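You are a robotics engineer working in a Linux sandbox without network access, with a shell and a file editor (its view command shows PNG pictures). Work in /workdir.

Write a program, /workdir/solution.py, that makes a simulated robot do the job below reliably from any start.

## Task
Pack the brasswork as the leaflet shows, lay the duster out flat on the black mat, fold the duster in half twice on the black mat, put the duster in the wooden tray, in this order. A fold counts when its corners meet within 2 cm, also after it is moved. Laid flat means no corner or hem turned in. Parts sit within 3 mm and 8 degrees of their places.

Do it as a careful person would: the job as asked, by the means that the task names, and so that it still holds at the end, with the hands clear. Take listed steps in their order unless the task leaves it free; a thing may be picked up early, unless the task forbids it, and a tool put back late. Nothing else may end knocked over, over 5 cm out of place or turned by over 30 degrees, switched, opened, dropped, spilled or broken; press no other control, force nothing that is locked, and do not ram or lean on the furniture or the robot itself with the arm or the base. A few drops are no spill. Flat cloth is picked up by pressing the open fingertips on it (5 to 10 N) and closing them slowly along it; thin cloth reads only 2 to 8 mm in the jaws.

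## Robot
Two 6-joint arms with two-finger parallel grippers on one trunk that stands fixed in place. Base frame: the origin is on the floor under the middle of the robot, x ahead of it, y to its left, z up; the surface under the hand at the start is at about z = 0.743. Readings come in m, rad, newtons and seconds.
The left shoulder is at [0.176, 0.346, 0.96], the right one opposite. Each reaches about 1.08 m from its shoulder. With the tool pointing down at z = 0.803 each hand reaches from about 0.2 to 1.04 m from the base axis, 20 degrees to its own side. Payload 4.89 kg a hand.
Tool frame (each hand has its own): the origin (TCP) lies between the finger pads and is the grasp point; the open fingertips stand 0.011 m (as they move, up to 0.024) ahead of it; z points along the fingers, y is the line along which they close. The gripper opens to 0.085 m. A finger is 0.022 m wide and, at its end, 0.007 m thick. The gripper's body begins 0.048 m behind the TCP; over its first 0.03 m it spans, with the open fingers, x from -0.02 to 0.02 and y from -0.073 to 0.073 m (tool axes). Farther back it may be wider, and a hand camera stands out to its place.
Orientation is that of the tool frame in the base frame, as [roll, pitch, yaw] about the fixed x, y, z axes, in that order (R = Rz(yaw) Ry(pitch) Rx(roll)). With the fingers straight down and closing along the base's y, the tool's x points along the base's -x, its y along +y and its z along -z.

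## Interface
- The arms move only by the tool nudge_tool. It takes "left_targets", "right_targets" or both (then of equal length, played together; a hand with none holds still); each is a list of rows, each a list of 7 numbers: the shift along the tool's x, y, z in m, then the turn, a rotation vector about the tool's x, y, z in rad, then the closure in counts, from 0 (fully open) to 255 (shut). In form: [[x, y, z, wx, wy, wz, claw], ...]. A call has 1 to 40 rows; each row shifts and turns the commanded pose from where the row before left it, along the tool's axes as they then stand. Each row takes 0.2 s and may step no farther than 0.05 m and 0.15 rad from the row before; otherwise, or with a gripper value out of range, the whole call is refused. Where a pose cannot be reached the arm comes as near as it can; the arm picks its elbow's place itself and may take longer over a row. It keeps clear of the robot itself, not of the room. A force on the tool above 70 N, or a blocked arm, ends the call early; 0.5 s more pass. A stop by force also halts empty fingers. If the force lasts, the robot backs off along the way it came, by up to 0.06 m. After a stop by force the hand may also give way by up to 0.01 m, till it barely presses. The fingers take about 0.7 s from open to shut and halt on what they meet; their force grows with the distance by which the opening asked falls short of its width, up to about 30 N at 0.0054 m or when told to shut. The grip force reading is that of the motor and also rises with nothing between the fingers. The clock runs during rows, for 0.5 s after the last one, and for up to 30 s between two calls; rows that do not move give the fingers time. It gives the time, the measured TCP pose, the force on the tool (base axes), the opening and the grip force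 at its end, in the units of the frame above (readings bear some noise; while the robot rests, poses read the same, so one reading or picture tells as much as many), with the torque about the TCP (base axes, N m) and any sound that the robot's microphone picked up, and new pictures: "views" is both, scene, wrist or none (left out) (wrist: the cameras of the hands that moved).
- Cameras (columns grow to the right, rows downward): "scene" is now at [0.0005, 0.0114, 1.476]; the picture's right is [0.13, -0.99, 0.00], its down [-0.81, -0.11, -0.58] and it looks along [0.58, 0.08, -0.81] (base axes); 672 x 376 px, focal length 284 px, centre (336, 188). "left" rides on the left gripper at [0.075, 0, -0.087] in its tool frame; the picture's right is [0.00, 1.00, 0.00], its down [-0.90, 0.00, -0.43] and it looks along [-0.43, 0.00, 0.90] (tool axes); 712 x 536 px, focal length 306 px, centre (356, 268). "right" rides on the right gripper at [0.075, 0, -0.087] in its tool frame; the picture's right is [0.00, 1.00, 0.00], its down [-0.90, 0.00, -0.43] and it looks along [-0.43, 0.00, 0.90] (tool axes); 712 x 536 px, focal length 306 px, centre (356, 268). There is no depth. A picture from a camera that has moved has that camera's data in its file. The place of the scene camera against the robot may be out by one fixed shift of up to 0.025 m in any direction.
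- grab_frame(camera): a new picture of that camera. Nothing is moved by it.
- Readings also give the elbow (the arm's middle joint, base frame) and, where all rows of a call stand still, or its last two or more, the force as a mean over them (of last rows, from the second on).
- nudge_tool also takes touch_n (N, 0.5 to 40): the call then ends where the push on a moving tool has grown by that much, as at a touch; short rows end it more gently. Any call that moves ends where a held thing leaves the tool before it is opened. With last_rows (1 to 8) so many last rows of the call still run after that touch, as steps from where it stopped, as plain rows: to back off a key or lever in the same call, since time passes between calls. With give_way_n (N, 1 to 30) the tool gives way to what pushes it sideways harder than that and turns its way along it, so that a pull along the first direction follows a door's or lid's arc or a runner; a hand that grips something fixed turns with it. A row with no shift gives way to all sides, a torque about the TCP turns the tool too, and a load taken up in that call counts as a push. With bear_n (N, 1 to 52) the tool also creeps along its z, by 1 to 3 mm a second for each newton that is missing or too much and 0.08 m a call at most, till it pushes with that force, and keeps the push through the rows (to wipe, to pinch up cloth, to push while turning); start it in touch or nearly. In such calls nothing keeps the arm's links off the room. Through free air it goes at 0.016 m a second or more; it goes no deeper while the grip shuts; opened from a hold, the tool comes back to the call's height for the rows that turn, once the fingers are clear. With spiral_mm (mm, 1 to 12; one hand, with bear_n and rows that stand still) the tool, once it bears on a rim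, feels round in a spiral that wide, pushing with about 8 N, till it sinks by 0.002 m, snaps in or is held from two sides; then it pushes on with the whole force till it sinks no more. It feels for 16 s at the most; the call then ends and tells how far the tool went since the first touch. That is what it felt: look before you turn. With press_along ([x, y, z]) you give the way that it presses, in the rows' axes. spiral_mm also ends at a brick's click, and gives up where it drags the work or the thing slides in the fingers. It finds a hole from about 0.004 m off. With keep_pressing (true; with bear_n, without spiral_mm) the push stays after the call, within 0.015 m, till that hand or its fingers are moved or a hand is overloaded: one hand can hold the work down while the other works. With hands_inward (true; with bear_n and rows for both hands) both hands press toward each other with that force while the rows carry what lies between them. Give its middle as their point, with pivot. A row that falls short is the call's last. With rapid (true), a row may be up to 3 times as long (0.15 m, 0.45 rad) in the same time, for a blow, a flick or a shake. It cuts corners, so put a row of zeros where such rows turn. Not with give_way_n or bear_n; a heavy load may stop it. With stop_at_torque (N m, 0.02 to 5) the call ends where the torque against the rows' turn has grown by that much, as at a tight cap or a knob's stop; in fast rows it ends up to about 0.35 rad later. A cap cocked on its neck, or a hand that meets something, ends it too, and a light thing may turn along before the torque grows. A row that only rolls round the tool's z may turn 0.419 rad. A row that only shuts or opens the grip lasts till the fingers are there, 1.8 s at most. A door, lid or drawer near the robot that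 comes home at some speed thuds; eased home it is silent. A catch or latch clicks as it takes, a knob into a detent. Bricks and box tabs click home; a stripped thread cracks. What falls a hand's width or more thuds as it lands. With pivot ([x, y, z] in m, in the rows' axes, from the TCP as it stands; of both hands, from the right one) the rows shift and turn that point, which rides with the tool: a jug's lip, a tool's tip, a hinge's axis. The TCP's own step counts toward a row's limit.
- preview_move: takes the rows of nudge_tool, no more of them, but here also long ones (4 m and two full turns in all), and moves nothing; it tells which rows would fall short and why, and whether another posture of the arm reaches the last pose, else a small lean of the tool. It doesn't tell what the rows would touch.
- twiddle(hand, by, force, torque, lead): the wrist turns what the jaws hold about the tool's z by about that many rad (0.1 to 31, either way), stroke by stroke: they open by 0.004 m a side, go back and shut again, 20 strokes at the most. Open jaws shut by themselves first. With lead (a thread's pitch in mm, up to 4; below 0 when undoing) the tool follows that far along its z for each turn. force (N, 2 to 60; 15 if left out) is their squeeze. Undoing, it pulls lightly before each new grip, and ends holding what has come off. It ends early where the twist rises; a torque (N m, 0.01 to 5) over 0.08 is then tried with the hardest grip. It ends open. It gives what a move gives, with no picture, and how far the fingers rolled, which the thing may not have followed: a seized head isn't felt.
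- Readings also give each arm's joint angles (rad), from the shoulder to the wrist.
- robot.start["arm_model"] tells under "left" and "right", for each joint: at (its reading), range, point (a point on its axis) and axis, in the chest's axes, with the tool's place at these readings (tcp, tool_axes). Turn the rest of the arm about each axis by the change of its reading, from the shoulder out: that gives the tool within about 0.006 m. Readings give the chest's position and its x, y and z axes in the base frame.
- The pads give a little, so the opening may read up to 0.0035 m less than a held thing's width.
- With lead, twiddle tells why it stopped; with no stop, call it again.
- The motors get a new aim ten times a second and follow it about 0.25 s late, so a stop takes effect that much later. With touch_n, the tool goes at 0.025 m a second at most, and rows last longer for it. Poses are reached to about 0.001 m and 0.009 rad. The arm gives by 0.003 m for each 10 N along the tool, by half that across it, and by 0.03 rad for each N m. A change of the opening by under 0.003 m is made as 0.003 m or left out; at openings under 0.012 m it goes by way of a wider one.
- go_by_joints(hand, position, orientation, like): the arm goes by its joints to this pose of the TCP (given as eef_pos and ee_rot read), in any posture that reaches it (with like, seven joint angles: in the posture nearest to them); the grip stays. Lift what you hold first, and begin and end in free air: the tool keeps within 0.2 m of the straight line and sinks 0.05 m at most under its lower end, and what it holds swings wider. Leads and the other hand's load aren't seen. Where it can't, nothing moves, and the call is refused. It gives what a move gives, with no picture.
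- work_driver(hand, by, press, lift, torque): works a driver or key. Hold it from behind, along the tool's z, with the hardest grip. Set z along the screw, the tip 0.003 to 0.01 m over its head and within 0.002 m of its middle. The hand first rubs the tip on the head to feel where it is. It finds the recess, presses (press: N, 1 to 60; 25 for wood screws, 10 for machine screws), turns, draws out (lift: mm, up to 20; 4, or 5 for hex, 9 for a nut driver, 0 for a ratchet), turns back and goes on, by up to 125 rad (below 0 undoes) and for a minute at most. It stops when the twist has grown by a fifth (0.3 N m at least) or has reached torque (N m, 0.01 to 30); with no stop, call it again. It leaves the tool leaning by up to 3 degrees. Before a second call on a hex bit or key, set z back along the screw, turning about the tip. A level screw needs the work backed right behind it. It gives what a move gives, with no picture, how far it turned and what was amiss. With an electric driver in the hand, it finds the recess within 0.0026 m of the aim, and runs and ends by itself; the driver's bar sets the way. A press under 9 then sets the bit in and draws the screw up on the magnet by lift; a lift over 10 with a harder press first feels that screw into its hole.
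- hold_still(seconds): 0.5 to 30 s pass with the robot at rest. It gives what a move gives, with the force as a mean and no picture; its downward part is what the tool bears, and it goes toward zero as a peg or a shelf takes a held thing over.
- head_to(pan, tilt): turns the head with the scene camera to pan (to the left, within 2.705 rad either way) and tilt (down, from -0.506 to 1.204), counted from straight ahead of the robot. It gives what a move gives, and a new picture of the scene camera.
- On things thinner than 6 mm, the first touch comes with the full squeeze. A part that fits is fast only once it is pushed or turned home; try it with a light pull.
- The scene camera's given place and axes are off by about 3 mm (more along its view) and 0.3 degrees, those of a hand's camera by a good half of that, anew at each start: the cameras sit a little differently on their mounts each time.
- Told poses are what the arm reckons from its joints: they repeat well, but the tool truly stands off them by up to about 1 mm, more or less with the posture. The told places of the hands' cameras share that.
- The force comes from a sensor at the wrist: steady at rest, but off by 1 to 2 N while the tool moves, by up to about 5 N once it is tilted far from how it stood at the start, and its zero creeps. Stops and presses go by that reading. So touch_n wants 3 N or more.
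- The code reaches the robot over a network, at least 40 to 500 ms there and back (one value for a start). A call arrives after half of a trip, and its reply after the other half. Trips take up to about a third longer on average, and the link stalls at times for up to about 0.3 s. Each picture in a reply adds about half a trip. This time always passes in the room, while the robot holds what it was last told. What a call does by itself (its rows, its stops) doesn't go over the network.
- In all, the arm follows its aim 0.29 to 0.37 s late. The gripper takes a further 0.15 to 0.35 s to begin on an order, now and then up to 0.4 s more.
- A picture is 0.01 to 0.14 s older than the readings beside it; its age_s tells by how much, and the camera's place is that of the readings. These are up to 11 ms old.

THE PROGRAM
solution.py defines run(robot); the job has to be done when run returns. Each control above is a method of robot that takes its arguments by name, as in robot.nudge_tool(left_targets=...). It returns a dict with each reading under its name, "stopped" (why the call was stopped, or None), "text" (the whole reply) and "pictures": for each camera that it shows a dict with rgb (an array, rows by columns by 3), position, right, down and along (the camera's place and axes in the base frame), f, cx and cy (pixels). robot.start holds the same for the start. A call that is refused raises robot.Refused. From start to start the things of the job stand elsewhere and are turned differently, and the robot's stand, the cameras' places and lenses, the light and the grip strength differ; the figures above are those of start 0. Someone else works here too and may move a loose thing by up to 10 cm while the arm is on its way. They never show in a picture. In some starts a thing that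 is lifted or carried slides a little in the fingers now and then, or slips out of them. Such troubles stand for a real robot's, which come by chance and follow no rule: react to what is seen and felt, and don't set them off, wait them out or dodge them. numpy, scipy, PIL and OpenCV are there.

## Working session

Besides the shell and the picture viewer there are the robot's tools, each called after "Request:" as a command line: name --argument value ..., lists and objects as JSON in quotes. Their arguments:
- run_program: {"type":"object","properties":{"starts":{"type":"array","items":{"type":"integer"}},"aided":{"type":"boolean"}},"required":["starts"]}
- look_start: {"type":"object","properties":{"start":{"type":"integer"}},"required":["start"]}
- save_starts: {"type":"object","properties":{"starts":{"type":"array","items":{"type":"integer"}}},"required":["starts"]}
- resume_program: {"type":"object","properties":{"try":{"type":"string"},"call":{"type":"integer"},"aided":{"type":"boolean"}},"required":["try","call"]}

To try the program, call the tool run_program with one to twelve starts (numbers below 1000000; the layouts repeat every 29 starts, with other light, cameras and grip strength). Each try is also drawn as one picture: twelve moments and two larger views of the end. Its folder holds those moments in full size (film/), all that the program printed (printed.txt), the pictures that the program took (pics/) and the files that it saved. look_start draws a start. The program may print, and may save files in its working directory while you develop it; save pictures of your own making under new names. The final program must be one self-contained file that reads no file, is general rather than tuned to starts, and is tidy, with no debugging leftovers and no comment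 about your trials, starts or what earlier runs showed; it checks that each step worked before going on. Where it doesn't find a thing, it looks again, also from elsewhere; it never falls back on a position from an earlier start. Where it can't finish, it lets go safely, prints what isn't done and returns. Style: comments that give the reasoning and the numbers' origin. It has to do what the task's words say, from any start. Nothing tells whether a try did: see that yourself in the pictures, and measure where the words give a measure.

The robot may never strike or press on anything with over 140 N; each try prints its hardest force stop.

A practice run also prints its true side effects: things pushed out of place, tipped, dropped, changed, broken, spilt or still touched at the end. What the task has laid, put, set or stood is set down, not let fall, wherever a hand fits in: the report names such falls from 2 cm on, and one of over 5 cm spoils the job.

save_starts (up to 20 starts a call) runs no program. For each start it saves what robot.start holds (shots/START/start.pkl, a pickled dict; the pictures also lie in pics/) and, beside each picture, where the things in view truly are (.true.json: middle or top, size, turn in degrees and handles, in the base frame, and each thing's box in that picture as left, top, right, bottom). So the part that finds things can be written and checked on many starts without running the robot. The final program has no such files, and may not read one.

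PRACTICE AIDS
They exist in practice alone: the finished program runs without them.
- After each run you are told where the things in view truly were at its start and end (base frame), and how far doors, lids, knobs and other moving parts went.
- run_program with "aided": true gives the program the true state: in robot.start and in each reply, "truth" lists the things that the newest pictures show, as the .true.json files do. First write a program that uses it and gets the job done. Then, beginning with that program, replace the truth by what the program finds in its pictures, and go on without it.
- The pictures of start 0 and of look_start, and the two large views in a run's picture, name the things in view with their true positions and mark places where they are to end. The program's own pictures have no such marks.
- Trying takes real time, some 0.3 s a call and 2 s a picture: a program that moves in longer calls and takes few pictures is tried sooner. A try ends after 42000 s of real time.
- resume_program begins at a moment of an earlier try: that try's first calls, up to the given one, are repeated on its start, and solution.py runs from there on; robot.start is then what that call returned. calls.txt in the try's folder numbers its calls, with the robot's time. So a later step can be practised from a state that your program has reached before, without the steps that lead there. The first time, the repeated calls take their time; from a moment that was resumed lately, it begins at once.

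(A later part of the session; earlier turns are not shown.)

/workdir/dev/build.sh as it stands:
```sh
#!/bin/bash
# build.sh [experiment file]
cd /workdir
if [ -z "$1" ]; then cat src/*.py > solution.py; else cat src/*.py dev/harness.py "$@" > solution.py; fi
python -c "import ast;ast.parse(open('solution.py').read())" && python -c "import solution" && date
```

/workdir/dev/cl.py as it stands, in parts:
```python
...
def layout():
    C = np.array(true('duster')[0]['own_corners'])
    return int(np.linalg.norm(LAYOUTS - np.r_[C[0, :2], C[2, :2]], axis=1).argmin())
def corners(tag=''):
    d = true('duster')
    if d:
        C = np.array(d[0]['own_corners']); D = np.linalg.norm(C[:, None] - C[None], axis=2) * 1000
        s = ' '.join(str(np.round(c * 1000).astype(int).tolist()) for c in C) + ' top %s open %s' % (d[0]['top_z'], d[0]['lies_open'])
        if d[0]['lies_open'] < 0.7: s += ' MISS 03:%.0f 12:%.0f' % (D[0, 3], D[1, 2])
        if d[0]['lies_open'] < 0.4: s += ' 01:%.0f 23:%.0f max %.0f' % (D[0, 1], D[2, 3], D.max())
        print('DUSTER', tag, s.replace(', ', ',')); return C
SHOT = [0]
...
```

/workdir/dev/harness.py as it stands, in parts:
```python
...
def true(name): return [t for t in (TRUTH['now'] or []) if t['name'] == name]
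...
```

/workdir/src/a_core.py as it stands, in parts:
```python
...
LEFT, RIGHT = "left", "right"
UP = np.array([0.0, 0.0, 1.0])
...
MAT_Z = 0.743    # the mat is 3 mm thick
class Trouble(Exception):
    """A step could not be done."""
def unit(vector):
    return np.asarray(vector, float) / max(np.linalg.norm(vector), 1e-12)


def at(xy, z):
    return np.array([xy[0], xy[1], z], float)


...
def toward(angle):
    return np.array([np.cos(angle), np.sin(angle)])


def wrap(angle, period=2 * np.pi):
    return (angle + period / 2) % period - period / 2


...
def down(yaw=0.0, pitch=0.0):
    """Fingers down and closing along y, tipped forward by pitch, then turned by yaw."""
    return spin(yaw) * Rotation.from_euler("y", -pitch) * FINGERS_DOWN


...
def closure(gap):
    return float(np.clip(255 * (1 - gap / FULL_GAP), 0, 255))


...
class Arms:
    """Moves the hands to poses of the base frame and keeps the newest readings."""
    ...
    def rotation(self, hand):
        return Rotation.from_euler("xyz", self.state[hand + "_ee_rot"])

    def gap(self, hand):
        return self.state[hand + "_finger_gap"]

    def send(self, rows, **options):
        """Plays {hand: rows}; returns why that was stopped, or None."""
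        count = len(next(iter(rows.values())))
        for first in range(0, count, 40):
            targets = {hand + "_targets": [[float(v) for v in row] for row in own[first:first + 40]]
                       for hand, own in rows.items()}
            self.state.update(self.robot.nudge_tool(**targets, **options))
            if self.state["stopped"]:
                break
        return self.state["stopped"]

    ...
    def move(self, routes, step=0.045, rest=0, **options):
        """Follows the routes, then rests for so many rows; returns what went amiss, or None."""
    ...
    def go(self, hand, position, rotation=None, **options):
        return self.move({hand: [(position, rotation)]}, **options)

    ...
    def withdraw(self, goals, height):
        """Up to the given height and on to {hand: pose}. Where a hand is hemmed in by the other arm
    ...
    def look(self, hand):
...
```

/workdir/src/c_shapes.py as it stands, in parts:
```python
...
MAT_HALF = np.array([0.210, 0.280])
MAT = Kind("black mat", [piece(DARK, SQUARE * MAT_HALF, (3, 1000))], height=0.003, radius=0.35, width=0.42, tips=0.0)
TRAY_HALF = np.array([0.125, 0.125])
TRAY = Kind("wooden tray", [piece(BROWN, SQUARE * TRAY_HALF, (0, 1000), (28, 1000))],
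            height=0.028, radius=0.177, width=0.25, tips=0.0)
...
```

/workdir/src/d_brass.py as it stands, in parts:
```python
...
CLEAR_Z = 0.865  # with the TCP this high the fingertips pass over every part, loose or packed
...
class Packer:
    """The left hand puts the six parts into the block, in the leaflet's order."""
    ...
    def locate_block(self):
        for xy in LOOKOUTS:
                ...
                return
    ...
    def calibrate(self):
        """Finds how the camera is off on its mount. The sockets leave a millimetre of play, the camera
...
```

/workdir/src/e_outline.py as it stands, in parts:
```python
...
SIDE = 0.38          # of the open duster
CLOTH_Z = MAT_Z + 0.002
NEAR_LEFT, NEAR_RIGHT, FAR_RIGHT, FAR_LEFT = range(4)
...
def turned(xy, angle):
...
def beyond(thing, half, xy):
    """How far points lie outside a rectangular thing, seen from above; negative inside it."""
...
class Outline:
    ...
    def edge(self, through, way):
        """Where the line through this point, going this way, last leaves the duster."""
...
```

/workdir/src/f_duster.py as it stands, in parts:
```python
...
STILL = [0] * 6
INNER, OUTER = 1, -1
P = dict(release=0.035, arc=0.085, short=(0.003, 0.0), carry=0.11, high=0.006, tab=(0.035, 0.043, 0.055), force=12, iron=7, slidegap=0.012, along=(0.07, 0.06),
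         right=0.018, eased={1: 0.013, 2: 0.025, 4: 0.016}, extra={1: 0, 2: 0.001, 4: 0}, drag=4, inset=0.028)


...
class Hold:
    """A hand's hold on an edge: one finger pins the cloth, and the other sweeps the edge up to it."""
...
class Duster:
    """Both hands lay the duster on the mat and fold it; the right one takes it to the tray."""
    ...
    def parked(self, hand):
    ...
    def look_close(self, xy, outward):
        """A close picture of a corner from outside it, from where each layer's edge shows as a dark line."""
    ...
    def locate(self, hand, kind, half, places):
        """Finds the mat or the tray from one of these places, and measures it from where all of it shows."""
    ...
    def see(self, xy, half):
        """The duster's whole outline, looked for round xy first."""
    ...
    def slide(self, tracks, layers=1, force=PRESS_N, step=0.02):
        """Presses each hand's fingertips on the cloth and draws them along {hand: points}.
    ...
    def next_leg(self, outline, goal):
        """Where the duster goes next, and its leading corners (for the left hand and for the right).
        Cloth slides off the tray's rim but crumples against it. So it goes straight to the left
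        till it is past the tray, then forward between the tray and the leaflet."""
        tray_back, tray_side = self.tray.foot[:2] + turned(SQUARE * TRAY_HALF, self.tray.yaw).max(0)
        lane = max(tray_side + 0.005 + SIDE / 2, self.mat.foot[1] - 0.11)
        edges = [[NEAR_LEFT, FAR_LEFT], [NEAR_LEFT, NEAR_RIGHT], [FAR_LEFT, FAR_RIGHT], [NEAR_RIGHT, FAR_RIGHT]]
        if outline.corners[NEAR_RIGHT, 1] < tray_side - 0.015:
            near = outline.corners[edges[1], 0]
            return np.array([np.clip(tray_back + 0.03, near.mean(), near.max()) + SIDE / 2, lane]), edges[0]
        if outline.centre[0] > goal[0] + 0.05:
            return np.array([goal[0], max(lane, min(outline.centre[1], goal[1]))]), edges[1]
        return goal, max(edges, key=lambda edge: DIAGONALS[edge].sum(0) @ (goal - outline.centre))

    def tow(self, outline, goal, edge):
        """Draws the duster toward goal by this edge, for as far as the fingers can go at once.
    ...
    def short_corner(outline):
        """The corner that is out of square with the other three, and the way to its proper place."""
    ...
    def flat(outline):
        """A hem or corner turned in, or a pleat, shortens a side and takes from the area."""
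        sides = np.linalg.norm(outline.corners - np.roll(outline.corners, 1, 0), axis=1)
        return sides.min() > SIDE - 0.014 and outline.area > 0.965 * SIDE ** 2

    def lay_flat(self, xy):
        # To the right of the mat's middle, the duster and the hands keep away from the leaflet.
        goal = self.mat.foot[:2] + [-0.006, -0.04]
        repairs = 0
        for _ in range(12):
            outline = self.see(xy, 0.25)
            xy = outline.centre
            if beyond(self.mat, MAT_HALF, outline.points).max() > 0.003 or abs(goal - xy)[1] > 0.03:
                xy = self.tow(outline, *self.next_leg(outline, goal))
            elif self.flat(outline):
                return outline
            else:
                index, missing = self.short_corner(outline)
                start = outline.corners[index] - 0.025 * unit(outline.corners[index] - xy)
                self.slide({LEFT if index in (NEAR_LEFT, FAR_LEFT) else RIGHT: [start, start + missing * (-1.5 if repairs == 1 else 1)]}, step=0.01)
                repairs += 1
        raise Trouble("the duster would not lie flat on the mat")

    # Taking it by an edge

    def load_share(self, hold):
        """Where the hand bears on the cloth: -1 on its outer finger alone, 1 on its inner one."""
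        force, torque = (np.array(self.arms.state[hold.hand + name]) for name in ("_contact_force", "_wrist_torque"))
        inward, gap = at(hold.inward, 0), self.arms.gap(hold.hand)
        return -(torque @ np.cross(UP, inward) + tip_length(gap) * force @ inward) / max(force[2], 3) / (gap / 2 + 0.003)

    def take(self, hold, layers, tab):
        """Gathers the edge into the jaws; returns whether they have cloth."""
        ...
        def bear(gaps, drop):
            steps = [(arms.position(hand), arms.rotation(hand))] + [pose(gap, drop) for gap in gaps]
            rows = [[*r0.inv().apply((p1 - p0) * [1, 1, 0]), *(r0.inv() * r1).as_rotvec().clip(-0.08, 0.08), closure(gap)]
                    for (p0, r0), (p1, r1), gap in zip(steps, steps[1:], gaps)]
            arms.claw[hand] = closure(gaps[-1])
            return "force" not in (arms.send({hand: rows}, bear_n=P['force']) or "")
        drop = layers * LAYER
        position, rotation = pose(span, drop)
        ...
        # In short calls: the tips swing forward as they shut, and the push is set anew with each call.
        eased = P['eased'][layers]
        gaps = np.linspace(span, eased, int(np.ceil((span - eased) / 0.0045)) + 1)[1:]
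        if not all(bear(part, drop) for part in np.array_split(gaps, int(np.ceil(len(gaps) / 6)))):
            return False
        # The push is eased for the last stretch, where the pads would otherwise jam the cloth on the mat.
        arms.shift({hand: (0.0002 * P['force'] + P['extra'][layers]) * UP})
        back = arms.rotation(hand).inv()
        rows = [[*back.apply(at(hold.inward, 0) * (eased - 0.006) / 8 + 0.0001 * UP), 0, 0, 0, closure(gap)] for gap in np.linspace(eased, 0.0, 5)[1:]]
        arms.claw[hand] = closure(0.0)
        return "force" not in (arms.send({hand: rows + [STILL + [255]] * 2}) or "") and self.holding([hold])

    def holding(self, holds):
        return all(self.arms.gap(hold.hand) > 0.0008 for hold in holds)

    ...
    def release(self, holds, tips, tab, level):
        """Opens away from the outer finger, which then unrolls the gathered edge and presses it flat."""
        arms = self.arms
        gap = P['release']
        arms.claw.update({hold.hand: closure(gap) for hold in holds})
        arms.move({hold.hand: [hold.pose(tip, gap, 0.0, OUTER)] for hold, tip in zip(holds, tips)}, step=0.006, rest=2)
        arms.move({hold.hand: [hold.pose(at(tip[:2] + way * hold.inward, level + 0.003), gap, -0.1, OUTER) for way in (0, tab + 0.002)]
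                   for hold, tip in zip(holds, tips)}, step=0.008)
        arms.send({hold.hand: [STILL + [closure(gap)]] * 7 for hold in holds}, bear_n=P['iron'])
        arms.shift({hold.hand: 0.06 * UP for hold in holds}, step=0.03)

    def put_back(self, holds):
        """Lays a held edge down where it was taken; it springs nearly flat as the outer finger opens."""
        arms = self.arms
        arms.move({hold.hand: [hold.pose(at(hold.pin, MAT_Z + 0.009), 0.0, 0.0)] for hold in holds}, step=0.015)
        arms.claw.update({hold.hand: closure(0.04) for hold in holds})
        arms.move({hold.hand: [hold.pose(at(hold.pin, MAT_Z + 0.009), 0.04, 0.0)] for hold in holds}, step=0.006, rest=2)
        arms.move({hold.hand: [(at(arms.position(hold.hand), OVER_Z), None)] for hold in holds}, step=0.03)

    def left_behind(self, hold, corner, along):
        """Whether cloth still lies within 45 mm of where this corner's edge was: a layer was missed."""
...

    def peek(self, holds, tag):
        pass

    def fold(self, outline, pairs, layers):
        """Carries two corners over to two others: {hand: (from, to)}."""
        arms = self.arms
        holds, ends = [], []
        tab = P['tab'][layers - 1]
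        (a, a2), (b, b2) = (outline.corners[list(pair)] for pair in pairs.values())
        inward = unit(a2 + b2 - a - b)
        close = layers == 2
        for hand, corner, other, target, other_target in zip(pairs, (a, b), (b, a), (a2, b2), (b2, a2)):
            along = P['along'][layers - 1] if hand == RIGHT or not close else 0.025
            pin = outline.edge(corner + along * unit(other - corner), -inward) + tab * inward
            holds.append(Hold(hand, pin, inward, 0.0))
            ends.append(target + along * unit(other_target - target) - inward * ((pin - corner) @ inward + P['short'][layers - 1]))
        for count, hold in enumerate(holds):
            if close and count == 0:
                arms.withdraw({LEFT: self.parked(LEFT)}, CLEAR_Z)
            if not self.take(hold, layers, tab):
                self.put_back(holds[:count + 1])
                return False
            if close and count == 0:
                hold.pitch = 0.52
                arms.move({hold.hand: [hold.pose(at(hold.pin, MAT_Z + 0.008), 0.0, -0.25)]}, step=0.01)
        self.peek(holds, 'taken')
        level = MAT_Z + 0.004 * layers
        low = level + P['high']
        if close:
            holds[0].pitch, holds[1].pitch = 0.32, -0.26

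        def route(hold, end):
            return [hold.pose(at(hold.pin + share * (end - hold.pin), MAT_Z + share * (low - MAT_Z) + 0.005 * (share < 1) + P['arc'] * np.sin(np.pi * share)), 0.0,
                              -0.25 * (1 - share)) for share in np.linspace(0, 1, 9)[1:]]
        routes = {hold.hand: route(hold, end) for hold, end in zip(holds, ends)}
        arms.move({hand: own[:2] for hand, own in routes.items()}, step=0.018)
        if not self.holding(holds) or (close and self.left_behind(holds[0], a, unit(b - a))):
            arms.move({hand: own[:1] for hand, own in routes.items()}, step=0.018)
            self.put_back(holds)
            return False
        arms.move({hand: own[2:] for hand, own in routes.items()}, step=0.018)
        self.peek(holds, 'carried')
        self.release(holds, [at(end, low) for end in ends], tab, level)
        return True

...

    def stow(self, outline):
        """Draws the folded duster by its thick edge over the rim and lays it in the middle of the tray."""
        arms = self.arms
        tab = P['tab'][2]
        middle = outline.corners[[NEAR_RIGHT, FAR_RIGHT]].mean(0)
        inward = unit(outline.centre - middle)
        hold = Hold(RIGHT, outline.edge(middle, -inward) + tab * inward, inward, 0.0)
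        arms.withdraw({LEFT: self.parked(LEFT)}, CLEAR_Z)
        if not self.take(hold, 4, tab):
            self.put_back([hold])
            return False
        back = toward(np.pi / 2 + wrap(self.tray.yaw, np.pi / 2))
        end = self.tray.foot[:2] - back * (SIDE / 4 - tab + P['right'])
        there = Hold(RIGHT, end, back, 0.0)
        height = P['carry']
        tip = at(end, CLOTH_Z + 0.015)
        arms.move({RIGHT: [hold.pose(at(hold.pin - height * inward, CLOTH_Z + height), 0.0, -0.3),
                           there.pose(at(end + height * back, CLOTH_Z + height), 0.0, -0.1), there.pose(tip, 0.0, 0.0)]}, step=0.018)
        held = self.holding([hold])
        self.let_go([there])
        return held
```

```bash
cd /workdir; cp -r src /tmp/src_023; python - <<'E'
import re
p='src/f_duster.py'; s=open(p).read()
s=s.replace("""         right=0.018, eased={1: 0.013, 2: 0.025, 4: 0.016}, extra={1: 0, 2: 0.001, 4: 0}, drag=4, inset=0.028)""",
"""         right=0.018, eased={1: 0.013, 2: 0.025, 4: 0.025}, extra={1: 0, 2: 0.001, 4: 0.001}, drag=4, inset=0.028,
         twist=False, stretch=0.0, endrows=8, stowalong=0.08, arc2=0.085)""").replace("tab=(0.035, 0.043, 0.055)","tab=(0.035, 0.043, 0.05)").replace("short=(0.003, 0.0)","short=(0.003, 0.004)")
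a=s.index("    def lay_flat(self, xy):"); b=s.index("    # Taking it by an edge")
s=s[:a]+'''    def smooth(self, outline, inward):
        """Pulls out a pleat by the ends of the short side. Where two sides are short, a corner is turned
        in: one that lies on top comes out when drawn outward, one that lies under when drawn inward."""
        lengths = np.array([np.linalg.norm(np.subtract(*outline.corners[edge])) for edge in EDGES])
        spots = outline.corners - 0.025 * np.array([unit(corner - outline.centre) for corner in outline.corners])
        if np.sort(lengths)[1] > SIDE - 0.014:
            left, right = spots[EDGES[lengths.argmin()]]
            way = unit(left - right) * (SIDE + 0.004 - lengths.min()) / 2
            self.slide({LEFT: [left, left + way], RIGHT: [right, right - way]}, step=0.005)
        else:
            index, missing = self.short_corner(outline)
            track = [spots[index], spots[index] + missing * (-1.5 if inward else 1)]
            self.slide({LEFT if index in (NEAR_LEFT, FAR_LEFT) else RIGHT: track}, step=0.01)

    def lay_flat(self, xy):
        # To the right of the mat's middle, the duster and the hands keep away from the leaflet.
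        goal = self.mat.foot[:2] + [-0.006, -0.04]
        repairs = 0
        for _ in range(12):
            outline = self.see(xy, 0.25)
            xy = outline.centre
            # Beyond the far edge a finger has to find room on the mat.
            room = -beyond(self.mat, MAT_HALF, outline.corners[[FAR_LEFT, FAR_RIGHT]]).max()
            if beyond(self.mat, MAT_HALF, outline.points).max() > 0.003 or abs(goal - xy)[1] > 0.03 or room < 0.011:
                xy = self.tow(outline, *self.next_leg(outline, goal))
            elif self.flat(outline):
                return outline
            else:
                self.smooth(outline, inward=repairs == 1)
                repairs += 1
        raise Trouble("the duster would not lie flat on the mat")

'''+s[b:]
s=s.replace("""        edges = [[NEAR_LEFT, FAR_LEFT], [NEAR_LEFT, NEAR_RIGHT], [FAR_LEFT, FAR_RIGHT], [NEAR_RIGHT, FAR_RIGHT]]
""","").replace("edges[1]","EDGES[1]").replace("edges[0]","EDGES[0]").replace("max(edges, key","max(EDGES, key")
s=s.replace("INNER, OUTER = 1, -1\n","INNER, OUTER = 1, -1\n# The left, near, far and right edge, each by its ends for the left hand and for the right.\nEDGES = [[NEAR_LEFT, FAR_LEFT], [NEAR_LEFT, NEAR_RIGHT], [FAR_LEFT, FAR_RIGHT], [NEAR_RIGHT, FAR_RIGHT]]\n")
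s=s.replace("sides.min() > SIDE - 0.014 and","sides.min() > SIDE - 0.012 and")
s=s.replace("""            return "force" not in (arms.send({hand: rows}, bear_n=P['force']) or "")
""","""            stopped = arms.send({hand: rows}, bear_n=P['force'], press_along=arms.downward(hand))
            self.note(hold, 'bear %.0f' % (1000 * gaps[-1]))
            return "force" not in (stopped or "") and arms.gap(hand) < gaps[-1] + 0.008  # else a finger has jammed
""")
s=s.replace("""(eased - 0.006) / 8 + 0.0001 * UP), 0, 0, 0, closure(gap)] for gap in np.linspace(eased, 0.0, 5)[1:]]""",
"""(eased - 0.006) / 2 / P['endrows'] + 0.0004 / P['endrows'] * UP), 0, 0, 0, closure(gap)] for gap in np.linspace(eased, 0.0, P['endrows'] + 1)[1:]]""")
s=s.replace("return all(self.arms.gap(hold.hand) > 0.0008 for hold in holds)","return all(0.0008 < self.arms.gap(hold.hand) < 0.015 for hold in holds)")
s=s.replace("""    def peek(self, holds, tag):
        pass
""","""    def peek(self, holds, tag):
        pass

    def note(self, hold, tag):
        pass
""")
s=s.replace("""            holds.append(Hold(hand, pin, inward, 0.0))
""","""            holds.append(Hold(hand, pin, inward, {RIGHT: 0.32, LEFT: -0.26}[hand] if close and not P['twist'] else 0.0))
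""")
s=s.replace("""            if close and count == 0:
                hold.pitch = 0.52
                arms.move({hold.hand: [hold.pose(at(hold.pin, MAT_Z + 0.008), 0.0, -0.25)]}, step=0.01)
""","""            self.note(hold, 'shut')
            if close and count == 0 and P['twist']:
                hold.pitch = 0.52
                arms.move({hold.hand: [hold.pose(at(hold.pin, MAT_Z + 0.008), 0.0, -0.25)]}, step=0.01)
                self.note(hold, 'pitched')
""")
s=s.replace("""            holds[0].pitch, holds[1].pitch = 0.32, -0.26

""","""            holds[0].pitch, holds[1].pitch = 0.32, -0.26
            ends[1] += P['stretch'] * unit(ends[1] - ends[0])

""").replace("P['arc'] * np.sin","P['arc2' if close else 'arc'] * np.sin")
s=s.replace("""        if not self.holding(holds) or (close and self.left_behind(holds[0], a, unit(b - a))):""","""        self.note(holds[0], 'lifted')
        if not self.holding(holds) or (close and self.left_behind(holds[0], a, unit(b - a))):""")
s=s.replace("""        arms.move({hand: own[2:] for hand, own in routes.items()}, step=0.018)
""","""        arms.move({hand: own[2:5] for hand, own in routes.items()}, step=0.018)
        self.note(holds[0], 'over')
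        arms.move({hand: own[5:] for hand, own in routes.items()}, step=0.018)
""")
s=s.replace("""step=0.006, rest=2)
        arms.move({hold.hand: [hold.pose(at(tip[:2] + way""","""step=0.006, rest=2)
        self.note(holds[0], 'opened')
        arms.move({hold.hand: [hold.pose(at(tip[:2] + way""")
s=s.replace("""        arms.send({hold.hand: [STILL + [closure(gap)]] * 7 for hold in holds}, bear_n=P['iron'])
""","""        self.note(holds[0], 'unrolled')
        arms.send({hold.hand: [STILL + [closure(gap)]] * 7 for hold in holds}, bear_n=P['iron'])
        self.note(holds[0], 'ironed')
""")
s=s.replace("""    def put_back(self, holds):
        \"\"\"Lays a held edge down where it was taken; it springs nearly flat as the outer finger opens.\"\"\"
        arms = self.arms
        arms.move({hold.hand: [hold.pose(at(hold.pin, MAT_Z + 0.009), 0.0, 0.0)] for hold in holds}, step=0.015)
        arms.claw.update({hold.hand: closure(0.04) for hold in holds})
        arms.move({hold.hand: [hold.pose(at(hold.pin, MAT_Z + 0.009), 0.04, 0.0)] for hold in holds}, step=0.006, rest=2)
""","""    def put_back(self, holds, level=MAT_Z + 0.009):
        \"\"\"Lays a held edge down at its pin; it springs nearly flat as the outer finger opens.\"\"\"
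        arms = self.arms
        arms.move({hold.hand: [hold.pose(at(hold.pin, level), min(arms.gap(hold.hand), 0.04), 0.0)] for hold in holds}, step=0.015)
        self.note(holds[0], 'down')
        arms.claw.update({hold.hand: closure(0.045) for hold in holds})
        arms.move({hold.hand: [hold.pose(at(hold.pin, level), 0.045, 0.0)] for hold in holds}, step=0.006, rest=2)
        self.note(holds[0], 'opened')
""")
a=s.index("    def stow(self, outline):")
s=s[:a]+'''    def stow(self, outline):
        """Takes the folded duster by its open edge, so that the layers can't slide at the corners, lets it
        hang, and lays it in the tray with its thick edge first."""
        arms = self.arms
        tab = P['tab'][2]
        near, far = outline.corners[[NEAR_LEFT, FAR_LEFT]]
        inward = toward(outline.yaw - np.pi / 2)
        along = toward(outline.yaw)
        pin = outline.edge(outline.centre - (SIDE / 4 - P['stowalong']) * along, -inward) + tab * inward
        hold = Hold(RIGHT, pin, inward, 0.0)
        arms.withdraw({LEFT: self.parked(LEFT)}, CLEAR_Z)
        if not self.take(hold, 4, tab):
            self.put_back([hold])
            return False
        self.note(hold, 'shut')
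        turn = wrap(self.tray.yaw, np.pi / 2) - outline.yaw
        there = Hold(RIGHT, self.tray.foot[:2] + turned(pin - outline.centre, turn), turned(inward, turn), 0.0)
        hang = SIDE / 2 - tab

        def pose(hold, share, lift=0.0):
            return hold.pose(at(hold.pin + 0.85 * share * hang * hold.inward, CLOTH_Z + 0.012 + share * hang + lift), 0.0, -0.4 * min(2 * share, 1))
        arms.move({RIGHT: [pose(hold, 0.25), pose(hold, 0.5)]}, step=0.018)
        self.note(hold, 'lifted')
        if not self.holding([hold]) or self.left_behind(hold, near, along):
            self.put_back([hold])
            return False
        arms.move({RIGHT: [pose(hold, 1, 0.01), pose(hold, 1, 0.05), pose(there, 1, 0.05)]}, step=0.018, rest=2)
        self.note(hold, 'hanging')
        arms.move({RIGHT: [pose(there, 1, 0.01), pose(there, 0.5, 0.008), pose(there, 0.2, 0.005)]}, step=0.015)
        held = self.holding([hold])
        self.put_back([there], CLOTH_Z + 0.012)
        return held
'''
open(p,'w').write(s)
p='src/a_core.py'; s=open(p).read()
s=s.replace("""    def send(self, rows""","""    def downward(self, hand):
        \"\"\"Straight down, in the tool's axes.\"\"\"
        return [float(v) for v in self.rotation(hand).inv().apply(-UP)]

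    def send(self, rows""")
open(p,'w').write(s)
E
cat >> dev/cl.py <<'E'
def note(self, hold, tag):
    if getattr(self, 'notes', False):
        self.arms.look(hold.hand); corners('note %s %s v%02d' % (hold.hand[0], tag.replace(' ', ''), SHOT[0]))
Duster.note = note
E
cat > dev/e5.py <<'E'

@logged
def run(robot):
    n = layout()
    P.update([dict(twist=True), dict(), dict(tab=(0.035, 0.036, 0.045), stretch=0.006), dict(eased={1: 0.013, 2: 0.017, 4: 0.02}, extra={1: 0, 2: 0, 4: 0}, arc2=0.11)][n % 4])
    P['stowalong'] = (0.065, 0.08, 0.095)[n % 3]
    print('layout', n, 'V', n % 4, 'S', n % 3)
    arms = Arms(robot)
    arms.go(RIGHT, [0.55, -0.35, 1.0], down())
    p = Packer(arms); p.locate_block(); p.calibrate()
    arms.save = True
    d = Duster(arms)
    d.mat = d.locate(LEFT, MAT, MAT_HALF, [p.block.foot[:2] - [0.035, 0.395]])
    d.tray = d.locate(RIGHT, TRAY, TRAY_HALF, [d.mat.foot[:2] + [-0.05, -0.42]])
    o = d.lay_flat(d.mat.foot[:2] + [0.22, -0.4])
    print('FLAT')
    if not any(d.fold(o, {RIGHT: (FAR_RIGHT, NEAR_RIGHT), LEFT: (FAR_LEFT, NEAR_LEFT)}, 1) for _ in range(3)): return
    o = d.see(o.centre - [0.095, 0], 0.17)
    print('FOLD1')
    d.notes = True
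    if not any(d.fold(o, {RIGHT: (NEAR_RIGHT, NEAR_LEFT), LEFT: (FAR_RIGHT, FAR_LEFT)}, 2) for _ in range(3)): return
    d.look_close(o.corners[0], unit([-1, 1])); corners('close mat v%02d' % SHOT[0])
    o = d.see(o.centre + [0, 0.095], 0.14)
    print('FOLD2')
    if not any(d.stow(o) for _ in range(3)): return
    o = d.see(d.tray.foot[:2], 0.14)
    d.look_close(o.corners[0], unit([-1, 1])); corners('close tray v%02d' % SHOT[0])
    print('DONE', d.tray.foot)
E
dev/build.sh dev/cl.py dev/e5.py; for n in 3 9 23 24 2; do python dev/mock.py $n; done; python - <<'E'
import json,glob
for n in range(29):
    T={}
    for f in glob.glob(f'/workdir/shots/{n}/pics/*.true.json'):
        d=json.load(open(f)); d=d if isinstance(d,list) else d.get('things',d)
        for t in d: T[t['name']]=t
    print(n,T['black mat']['top'][:2],end='; ')
E
```

```text
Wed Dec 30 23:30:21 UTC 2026
DONE [ 0.5602 -0.4572  0.74  ]
t=226.0
DONE [ 0.4209 -0.3237  0.74  ]
t=207.6
DONE [ 0.6204 -0.3247  0.74  ]
t=242.6
DONE [ 0.6092 -0.396   0.74  ]
t=212.8
DONE [ 0.5188 -0.453   0.74  ]
t=205.8
0 [0.535, 0.1]; 1 [0.635, 0.1]; 2 [0.585, 0.0]; 3 [0.635, 0.0]; 4 [0.535, 0.1]; 5 [0.635, 0.1]; 6 [0.535, 0.1]; 7 [0.635, 0.05]; 8 [0.585, 0.0]; 9 [0.485, 0.1]; 10 [0.585, 0.0]; 11 [0.635, 0.05]; 12 [0.585, 0.1]; 13 [0.635, 0.05]; 14 [0.535, 0.1]; 15 [0.585, 0.1]; 16 [0.585, 0.0]; 17 [0.585, 0.1]; 18 [0.585, 0.1]; 19 [0.635, 0.05]; 20 [0.635, 0.05]; 21 [0.535, 0.05]; 22 [0.585, 0.1]; 23 [0.685, 0.1]; 24 [0.685, 0.05]; 25 [0.585, 0.0]; 26 [0.485, 0.1]; 27 [0.635, 0.1]; 28 [0.585, 0.05]; 
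```

Request:
run_program --starts '[87,88,89,90,93,94,96,78,108,110,111,113]' --aided true

```text
start 87: the program ran to its end; ended at 271 s after 213 calls; force stops 0; side effects: none; picture: runs/024_start87/film.png
truly, at the start (base frame, m): engine lamp middle [0.451, 0.706, 0.773], turned -23.0 degrees; safety valve middle [0.416, 0.572, 0.769], turned -5.0 degrees; engine lamp middle [0.548, 0.661, 0.773], turned 61.0 degrees; grease cup middle [0.426, 0.429, 0.758], turned -166.0 degrees; whistle middle [0.419, 0.487, 0.777], turned -14.0 degrees; grease cup middle [0.464, 0.628, 0.758], turned 4.0 degrees; duster middle [0.765, -0.352, 0.742], its own corners [[0.629, -0.112, 0.744], [0.537, -0.466, 0.755], [0.891, -0.583, 0.737], [0.992, -0.216, 0.741]], 100% lying open; black mat top [0.535, 0.1, 0.743], turned 90.0 degrees; brass tray top [0.456, -0.332, 0.745], turned -86.0 degrees; carrying block middle [0.57, 0.495, 0.752], turned -90.0 degrees; wooden tray middle [0.456, -0.332, 0.754], turned -86.0 degrees; leaflet middle [0.862, 0.519, 0.873], turned -81.0 degrees
truly, at the end (base frame, m): grease cup middle [0.426, 0.429, 0.758], turned -166.0 degrees; whistle middle [0.419, 0.487, 0.777], turned -14.0 degrees; duster middle [0.427, 0.152, 0.75], its own corners [[0.345, 0.241, 0.744], [0.342, 0.228, 0.766], [0.374, 0.256, 0.744], [0.34, 0.224, 0.746]], 24% lying open; black mat top [0.535, 0.1, 0.743], turned 90.0 degrees; carrying block middle [0.57, 0.495, 0.752], turned -90.0 degrees; leaflet middle [0.862, 0.519, 0.873], turned -81.0 degrees

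start 88: the program ran to its end; ended at 245 s after 162 calls; force stops 0; side effects: none; picture: runs/024_start88/film.png
truly, at the start (base frame, m): engine lamp middle [0.48, 0.574, 0.773], turned -112.0 degrees; safety valve middle [0.472, 0.479, 0.769], turned -158.0 degrees; engine lamp middle [0.632, 0.635, 0.773], turned 27.0 degrees; grease cup middle [0.566, 0.459, 0.758], turned 110.0 degrees; whistle middle [0.549, 0.4, 0.777], turned 80.0 degrees; grease cup middle [0.529, 0.702, 0.758], turned -57.0 degrees; duster middle [0.857, -0.337, 0.744], its own corners [[0.682, -0.125, 0.745], [0.653, -0.486, 0.746], [1.02, -0.545, 0.741], [1.059, -0.165, 0.741]], 100% lying open; black mat top [0.635, 0.1, 0.743], turned 90.0 degrees; brass tray top [0.57, -0.339, 0.745], turned -90.0 degrees; carrying block middle [0.67, 0.495, 0.752], turned -90.0 degrees; wooden tray middle [0.57, -0.339, 0.754], turned -90.0 degrees; leaflet middle [0.989, 0.446, 0.873], turned -93.0 degrees
truly, at the end (base frame, m): grease cup middle [0.566, 0.459, 0.758], turned 110.0 degrees; whistle middle [0.549, 0.4, 0.777], turned 80.0 degrees; duster middle [0.573, -0.337, 0.755], its own corners [[0.533, -0.224, 0.746], [0.484, -0.268, 0.757], [0.494, -0.238, 0.753], [0.515, -0.236, 0.749]], 25% lying open; black mat top [0.635, 0.1, 0.743], turned 90.0 degrees; brass tray top [0.57, -0.339, 0.745], turned -90.0 degrees; wooden tray middle [0.57, -0.339, 0.754], turned -90.0 degrees; carrying block middle [0.67, 0.495, 0.752], turned -90.0 degrees; leaflet middle [0.989, 0.446, 0.873], turned -93.0 degrees

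start 89: the program ran to its end; ended at 256 s after 199 calls; force stops 0; side effects: none; picture: runs/024_start89/film.png
truly, at the start (base frame, m): engine lamp middle [0.463, 0.373, 0.773], turned 7.0 degrees; safety valve middle [0.609, 0.577, 0.769], turned 143.0 degrees; engine lamp middle [0.435, 0.439, 0.773], turned 40.0 degrees; grease cup middle [0.364, 0.313, 0.758], turned -40.0 degrees; whistle middle [0.529, 0.459, 0.777], turned -87.0 degrees; grease cup middle [0.396, 0.367, 0.758], turned 4.0 degrees; duster middle [0.822, -0.454, 0.742], its own corners [[0.67, -0.223, 0.744], [0.603, -0.588, 0.762], [0.964, -0.677, 0.74], [1.04, -0.303, 0.741]], 100% lying open; black mat top [0.585, 0.0, 0.743], turned 90.0 degrees; brass tray top [0.518, -0.453, 0.745], turned -87.0 degrees; carrying block middle [0.62, 0.395, 0.752], turned -90.0 degrees; wooden tray middle [0.518, -0.453, 0.754], turned -87.0 degrees
truly, at the end (base frame, m): duster middle [0.483, -0.049, 0.747], its own corners [[0.395, 0.15, 0.744], [0.447, -0.214, 0.744], [0.402, -0.235, 0.744], [0.396, 0.137, 0.752]], 49% lying open; black mat top [0.585, 0.0, 0.743], turned 90.0 degrees; brass tray top [0.518, -0.453, 0.745], turned -87.0 degrees; wooden tray middle [0.518, -0.453, 0.754], turned -87.0 degrees

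start 90: the program ran to its end; ended at 318 s after 172 calls; force stops 0; side effects: none; picture: runs/024_start90/film.png
truly, at the start (base frame, m): engine lamp middle [0.457, 0.478, 0.773], turned 55.0 degrees; safety valve middle [0.526, 0.327, 0.769], turned -65.0 degrees; engine lamp middle [0.563, 0.392, 0.773], turned -72.0 degrees; grease cup middle [0.466, 0.364, 0.758], turned 162.0 degrees; whistle middle [0.647, 0.521, 0.777], turned 7.0 degrees; grease cup middle [0.553, 0.446, 0.758], turned 82.0 degrees; duster middle [0.901, -0.423, 0.741], its own corners [[0.705, -0.227, 0.744], [0.709, -0.609, 0.741], [1.088, -0.612, 0.741], [1.084, -0.229, 0.741]], 100% lying open; black mat top [0.635, 0.0, 0.743], turned 90.0 degrees; brass tray top [0.559, -0.461, 0.745], turned -85.0 degrees; carrying block middle [0.67, 0.395, 0.752], turned -90.0 degrees; wooden tray middle [0.559, -0.461, 0.754], turned -85.0 degrees; leaflet middle [0.975, 0.382, 0.873], turned -90.0 degrees
truly, at the end (base frame, m): safety valve middle [0.526, 0.327, 0.769], turned -65.0 degrees; engine lamp middle [0.563, 0.392, 0.773], turned -72.0 degrees; duster middle [0.556, -0.457, 0.757], its own corners [[0.469, -0.383, 0.746], [0.469, -0.372, 0.751], [0.467, -0.376, 0.747], [0.471, -0.39, 0.752]], 22% lying open; black mat top [0.635, 0.0, 0.743], turned 90.0 degrees; brass tray top [0.559, -0.461, 0.745], turned -85.0 degrees; wooden tray middle [0.559, -0.461, 0.754], turned -85.0 degrees; carrying block middle [0.67, 0.395, 0.752], turned -90.0 degrees; leaflet middle [0.975, 0.382, 0.873], turned -90.0 degrees

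start 93: the program ran to its end; ended at 353 s after 194 calls; force stops 0; side effects: none; picture: runs/024_start93/film.png
truly, at the start (base frame, m): engine lamp middle [0.362, 0.587, 0.773], turned -53.0 degrees; safety valve middle [0.429, 0.679, 0.769], turned 62.0 degrees; engine lamp middle [0.459, 0.452, 0.773], turned -114.0 degrees; grease cup middle [0.396, 0.433, 0.758], turned -38.0 degrees; whistle middle [0.612, 0.66, 0.777], turned -85.0 degrees; grease cup middle [0.362, 0.488, 0.758], turned -110.0 degrees; duster middle [0.749, -0.333, 0.744], its own corners [[0.542, -0.159, 0.744], [0.572, -0.518, 0.751], [0.946, -0.509, 0.741], [0.915, -0.128, 0.741]], 99% lying open; black mat top [0.535, 0.1, 0.743], turned 90.0 degrees; brass tray top [0.473, -0.367, 0.745], turned -91.0 degrees; carrying block middle [0.57, 0.495, 0.752], turned -90.0 degrees; leaflet middle [0.885, 0.465, 0.873], turned -92.0 degrees; wooden tray middle [0.473, -0.367, 0.754], turned -91.0 degrees
truly, at the end (base frame, m): engine lamp middle [0.459, 0.452, 0.773], turned -114.0 degrees; grease cup middle [0.396, 0.433, 0.758], turned -38.0 degrees; duster middle [0.455, -0.375, 0.759], its own corners [[0.387, -0.286, 0.746], [0.388, -0.29, 0.754], [0.392, -0.274, 0.746], [0.378, -0.293, 0.746]], 20% lying open; black mat top [0.535, 0.1, 0.743], turned 90.0 degrees; brass tray top [0.473, -0.367, 0.745], turned -91.0 degrees; wooden tray middle [0.473, -0.367, 0.754], turned -91.0 degrees; carrying block middle [0.57, 0.495, 0.752], turned -90.0 degrees; leaflet middle [0.885, 0.465, 0.873], turned -92.0 degrees

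start 94: the program ran to its end; ended at 260 s after 162 calls; force stops 0; side effects: none; picture: runs/024_start94/film.png
truly, at the start (base frame, m): engine lamp middle [0.529, 0.445, 0.773], turned 14.0 degrees; safety valve middle [0.569, 0.644, 0.769], turned 71.0 degrees; engine lamp middle [0.723, 0.606, 0.773], turned -178.0 degrees; grease cup middle [0.514, 0.52, 0.758], turned 92.0 degrees; whistle middle [0.475, 0.617, 0.777], turned 109.0 degrees; grease cup middle [0.443, 0.457, 0.758], turned -164.0 degrees; duster middle [0.853, -0.369, 0.744], its own corners [[0.678, -0.157, 0.744], [0.649, -0.531, 0.769], [1.016, -0.578, 0.741], [1.055, -0.198, 0.741]], 100% lying open; black mat top [0.635, 0.05, 0.743], turned 90.0 degrees; brass tray top [0.562, -0.402, 0.745], turned -94.0 degrees; wooden tray middle [0.562, -0.402, 0.754], turned -94.0 degrees; carrying block middle [0.67, 0.445, 0.752], turned -90.0 degrees
truly, at the end (base frame, m): engine lamp middle [0.529, 0.445, 0.773], turned 14.0 degrees; duster middle [0.567, -0.402, 0.757], its own corners [[0.55, -0.301, 0.755], [0.489, -0.307, 0.763], [0.506, -0.306, 0.746], [0.535, -0.332, 0.746]], 24% lying open; black mat top [0.635, 0.05, 0.743], turned 90.0 degrees; brass tray top [0.562, -0.402, 0.745], turned -94.0 degrees; wooden tray middle [0.562, -0.402, 0.754], turned -94.0 degrees; carrying block middle [0.67, 0.445, 0.752], turned -90.0 degrees; leaflet middle [0.967, 0.444, 0.873], turned -92.0 degrees

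start 96: the program ran to its end; ended at 288 s after 208 calls; force stops 1, the hardest at 84 N; side effects: none; picture: runs/024_start96/film.png
truly, at the start (base frame, m): safety valve middle [0.392, 0.568, 0.769], turned 82.0 degrees; engine lamp middle [0.418, 0.438, 0.773], turned 93.0 degrees; grease cup middle [0.426, 0.496, 0.758], turned 85.0 degrees; whistle middle [0.33, 0.421, 0.777], turned 167.0 degrees; grease cup middle [0.318, 0.478, 0.758], turned -70.0 degrees; duster middle [0.695, -0.319, 0.745], its own corners [[0.501, -0.133, 0.744], [0.502, -0.489, 0.741], [0.878, -0.511, 0.741], [0.879, -0.128, 0.741]], 100% lying open; black mat top [0.485, 0.1, 0.743], turned 90.0 degrees; brass tray top [0.42, -0.32, 0.745], turned -90.0 degrees; leaflet middle [0.801, 0.444, 0.873], turned -83.0 degrees; carrying block middle [0.52, 0.495, 0.752], turned -90.0 degrees; wooden tray middle [0.42, -0.32, 0.754], turned -90.0 degrees
truly, at the end (base frame, m): engine lamp middle [0.418, 0.438, 0.773], turned 93.0 degrees; grease cup middle [0.426, 0.496, 0.758], turned 85.0 degrees; whistle middle [0.33, 0.421, 0.777], turned 167.0 degrees; duster middle [0.383, 0.146, 0.75], its own corners [[0.303, 0.242, 0.744], [0.3, 0.215, 0.757], [0.306, 0.244, 0.749], [0.306, 0.234, 0.746]], 24% lying open; black mat top [0.485, 0.1, 0.743], turned 90.0 degrees; carrying block middle [0.52, 0.495, 0.752], turned -90.0 degrees; leaflet middle [0.801, 0.444, 0.873], turned -83.0 degrees

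start 78: the program ran to its end; ended at 298 s after 207 calls; force stops 0; side effects: none; picture: runs/024_start78/film.png
truly, at the start (base frame, m): engine lamp middle [0.502, 0.42, 0.773], turned -6.0 degrees; safety valve middle [0.564, 0.425, 0.769], turned 55.0 degrees; engine lamp middle [0.579, 0.587, 0.773], turned 145.0 degrees; grease cup middle [0.446, 0.41, 0.758], turned 60.0 degrees; whistle middle [0.561, 0.368, 0.777], turned -162.0 degrees; grease cup middle [0.478, 0.497, 0.758], turned -121.0 degrees; duster middle [0.851, -0.42, 0.744], its own corners [[0.643, -0.254, 0.762], [0.68, -0.621, 0.74], [1.057, -0.587, 0.741], [1.01, -0.208, 0.741]], 100% lying open; black mat top [0.635, 0.05, 0.743], turned 90.0 degrees; brass tray top [0.57, -0.37, 0.745], turned -90.0 degrees; carrying block middle [0.67, 0.445, 0.752], turned -90.0 degrees; wooden tray middle [0.57, -0.37, 0.754], turned -90.0 degrees; leaflet middle [0.961, 0.447, 0.873], turned -81.0 degrees
truly, at the end (base frame, m): engine lamp middle [0.502, 0.42, 0.773], turned -6.0 degrees; safety valve middle [0.564, 0.425, 0.769], turned 55.0 degrees; whistle middle [0.561, 0.368, 0.777], turned -162.0 degrees; duster middle [0.568, -0.373, 0.755], its own corners [[0.544, -0.301, 0.746], [0.481, -0.299, 0.754], [0.483, -0.287, 0.746], [0.529, -0.305, 0.746]], 24% lying open; black mat top [0.635, 0.05, 0.743], turned 90.0 degrees; brass tray top [0.57, -0.37, 0.745], turned -90.0 degrees; wooden tray middle [0.57, -0.37, 0.754], turned -90.0 degrees; carrying block middle [0.67, 0.445, 0.752], turned -90.0 degrees; leaflet middle [0.961, 0.447, 0.873], turned -81.0 degrees

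start 108: the program ran to its end; ended at 305 s after 195 calls; force stops 0; side effects: none; picture: runs/024_start108/film.png
truly, at the start (base frame, m): engine lamp middle [0.429, 0.492, 0.773], turned 22.0 degrees; safety valve middle [0.36, 0.41, 0.769], turned -86.0 degrees; engine lamp middle [0.46, 0.635, 0.773], turned 5.0 degrees; grease cup middle [0.507, 0.579, 0.758], turned 132.0 degrees; whistle middle [0.397, 0.361, 0.777], turned 83.0 degrees; grease cup middle [0.446, 0.399, 0.758], turned 88.0 degrees; duster middle [0.741, -0.378, 0.744], its own corners [[0.565, -0.169, 0.744], [0.535, -0.535, 0.765], [0.906, -0.585, 0.741], [0.942, -0.206, 0.741]], 100% lying open; black mat top [0.535, 0.05, 0.743], turned 90.0 degrees; brass tray top [0.466, -0.392, 0.745], turned -89.0 degrees; wooden tray middle [0.466, -0.392, 0.754], turned -89.0 degrees; carrying block middle [0.57, 0.445, 0.752], turned -90.0 degrees
truly, at the end (base frame, m): duster middle [0.438, 0.005, 0.748], its own corners [[0.342, 0.194, 0.744], [0.405, -0.17, 0.744], [0.368, -0.179, 0.755], [0.346, 0.189, 0.746]], 49% lying open; black mat top [0.535, 0.05, 0.743], turned 90.0 degrees; brass tray top [0.466, -0.392, 0.745], turned -89.0 degrees; wooden tray middle [0.466, -0.392, 0.754], turned -89.0 degrees

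start 110: the program ran to its end; ended at 313 s after 227 calls; force stops 0; side effects: none; picture: runs/024_start110/film.png
truly, at the start (base frame, m): engine lamp middle [0.514, 0.622, 0.773], turned -114.0 degrees; safety valve middle [0.609, 0.436, 0.769], turned 35.0 degrees; engine lamp middle [0.609, 0.559, 0.773], turned 37.0 degrees; grease cup middle [0.507, 0.494, 0.758], turned 44.0 degrees; whistle middle [0.523, 0.431, 0.777], turned 124.0 degrees; grease cup middle [0.68, 0.632, 0.758], turned 111.0 degrees; duster middle [0.888, -0.383, 0.744], its own corners [[0.718, -0.172, 0.766], [0.679, -0.54, 0.741], [1.054, -0.584, 0.727], [1.087, -0.208, 0.741]], 100% lying open; black mat top [0.685, 0.1, 0.743], turned 90.0 degrees; brass tray top [0.62, -0.32, 0.745], turned -90.0 degrees; wooden tray middle [0.62, -0.32, 0.754], turned -90.0 degrees; carrying block middle [0.72, 0.495, 0.752], turned -90.0 degrees
truly, at the end (base frame, m): safety valve middle [0.609, 0.436, 0.769], turned 35.0 degrees; whistle middle [0.523, 0.431, 0.777], turned 124.0 degrees; duster middle [0.581, 0.15, 0.751], its own corners [[0.504, 0.247, 0.744], [0.49, 0.227, 0.747], [0.5, 0.243, 0.745], [0.526, 0.237, 0.746]], 25% lying open; black mat top [0.685, 0.1, 0.743], turned 90.0 degrees; carrying block middle [0.72, 0.495, 0.752], turned -90.0 degrees; leaflet middle [1.028, 0.494, 0.873], turned -86.0 degrees

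start 111: the program ran to its end; ended at 370 s after 208 calls; force stops 0; side effects: none; picture: runs/024_start111/film.png
truly, at the start (base frame, m): engine lamp middle [0.504, 0.612, 0.773], turned -156.0 degrees; safety valve middle [0.596, 0.399, 0.769], turned 42.0 degrees; engine lamp middle [0.59, 0.606, 0.773], turned 119.0 degrees; grease cup middle [0.505, 0.375, 0.758], turned 171.0 degrees; whistle middle [0.586, 0.491, 0.777], turned 38.0 degrees; grease cup middle [0.512, 0.431, 0.758], turned 180.0 degrees; duster middle [0.9, -0.373, 0.743], its own corners [[0.725, -0.16, 0.744], [0.698, -0.531, 0.767], [1.064, -0.581, 0.741], [1.101, -0.201, 0.741]], 100% lying open; black mat top [0.685, 0.05, 0.743], turned 90.0 degrees; brass tray top [0.608, -0.398, 0.745], turned -86.0 degrees; carrying block middle [0.72, 0.445, 0.752], turned -90.0 degrees; wooden tray middle [0.608, -0.398, 0.754], turned -86.0 degrees
truly, at the end (base frame, m): safety valve middle [0.596, 0.399, 0.769], turned 42.0 degrees; grease cup middle [0.505, 0.375, 0.758], turned 171.0 degrees; duster middle [0.572, 0.107, 0.751], its own corners [[0.493, 0.189, 0.744], [0.502, 0.176, 0.792], [0.482, 0.176, 0.755], [0.49, 0.177, 0.746]], 25% lying open; black mat top [0.685, 0.05, 0.743], turned 90.0 degrees; carrying block middle [0.72, 0.445, 0.752], turned -90.0 degrees; leaflet middle [1.023, 0.473, 0.873], turned -85.0 degrees

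start 113: the program ran to its end; ended at 319 s after 220 calls; force stops 0; side effects: none; picture: runs/024_start113/film.png
truly, at the start (base frame, m): engine lamp middle [0.348, 0.651, 0.773], turned 162.0 degrees; safety valve middle [0.332, 0.441, 0.769], turned -143.0 degrees; engine lamp middle [0.34, 0.513, 0.773], turned 178.0 degrees; grease cup middle [0.526, 0.661, 0.758], turned 102.0 degrees; whistle middle [0.32, 0.578, 0.777], turned 64.0 degrees; grease cup middle [0.401, 0.485, 0.758], turned -1.0 degrees; duster middle [0.722, -0.365, 0.742], its own corners [[0.481, -0.262, 0.746], [0.615, -0.583, 0.703], [0.965, -0.47, 0.741], [0.818, -0.118, 0.741]], 100% lying open; black mat top [0.485, 0.1, 0.743], turned 90.0 degrees; brass tray top [0.42, -0.32, 0.745], turned -90.0 degrees; wooden tray middle [0.42, -0.32, 0.754], turned -90.0 degrees
truly, at the end (base frame, m): safety valve middle [0.332, 0.441, 0.769], turned -143.0 degrees; grease cup middle [0.401, 0.485, 0.758], turned -1.0 degrees; duster middle [0.382, 0.154, 0.75], its own corners [[0.295, 0.246, 0.744], [0.296, 0.241, 0.751], [0.307, 0.259, 0.744], [0.333, 0.233, 0.746]], 25% lying open; black mat top [0.485, 0.1, 0.743], turned 90.0 degrees; carrying block middle [0.52, 0.495, 0.752], turned -90.0 degrees; leaflet middle [0.791, 0.487, 0.873], turned -76.0 degrees
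```

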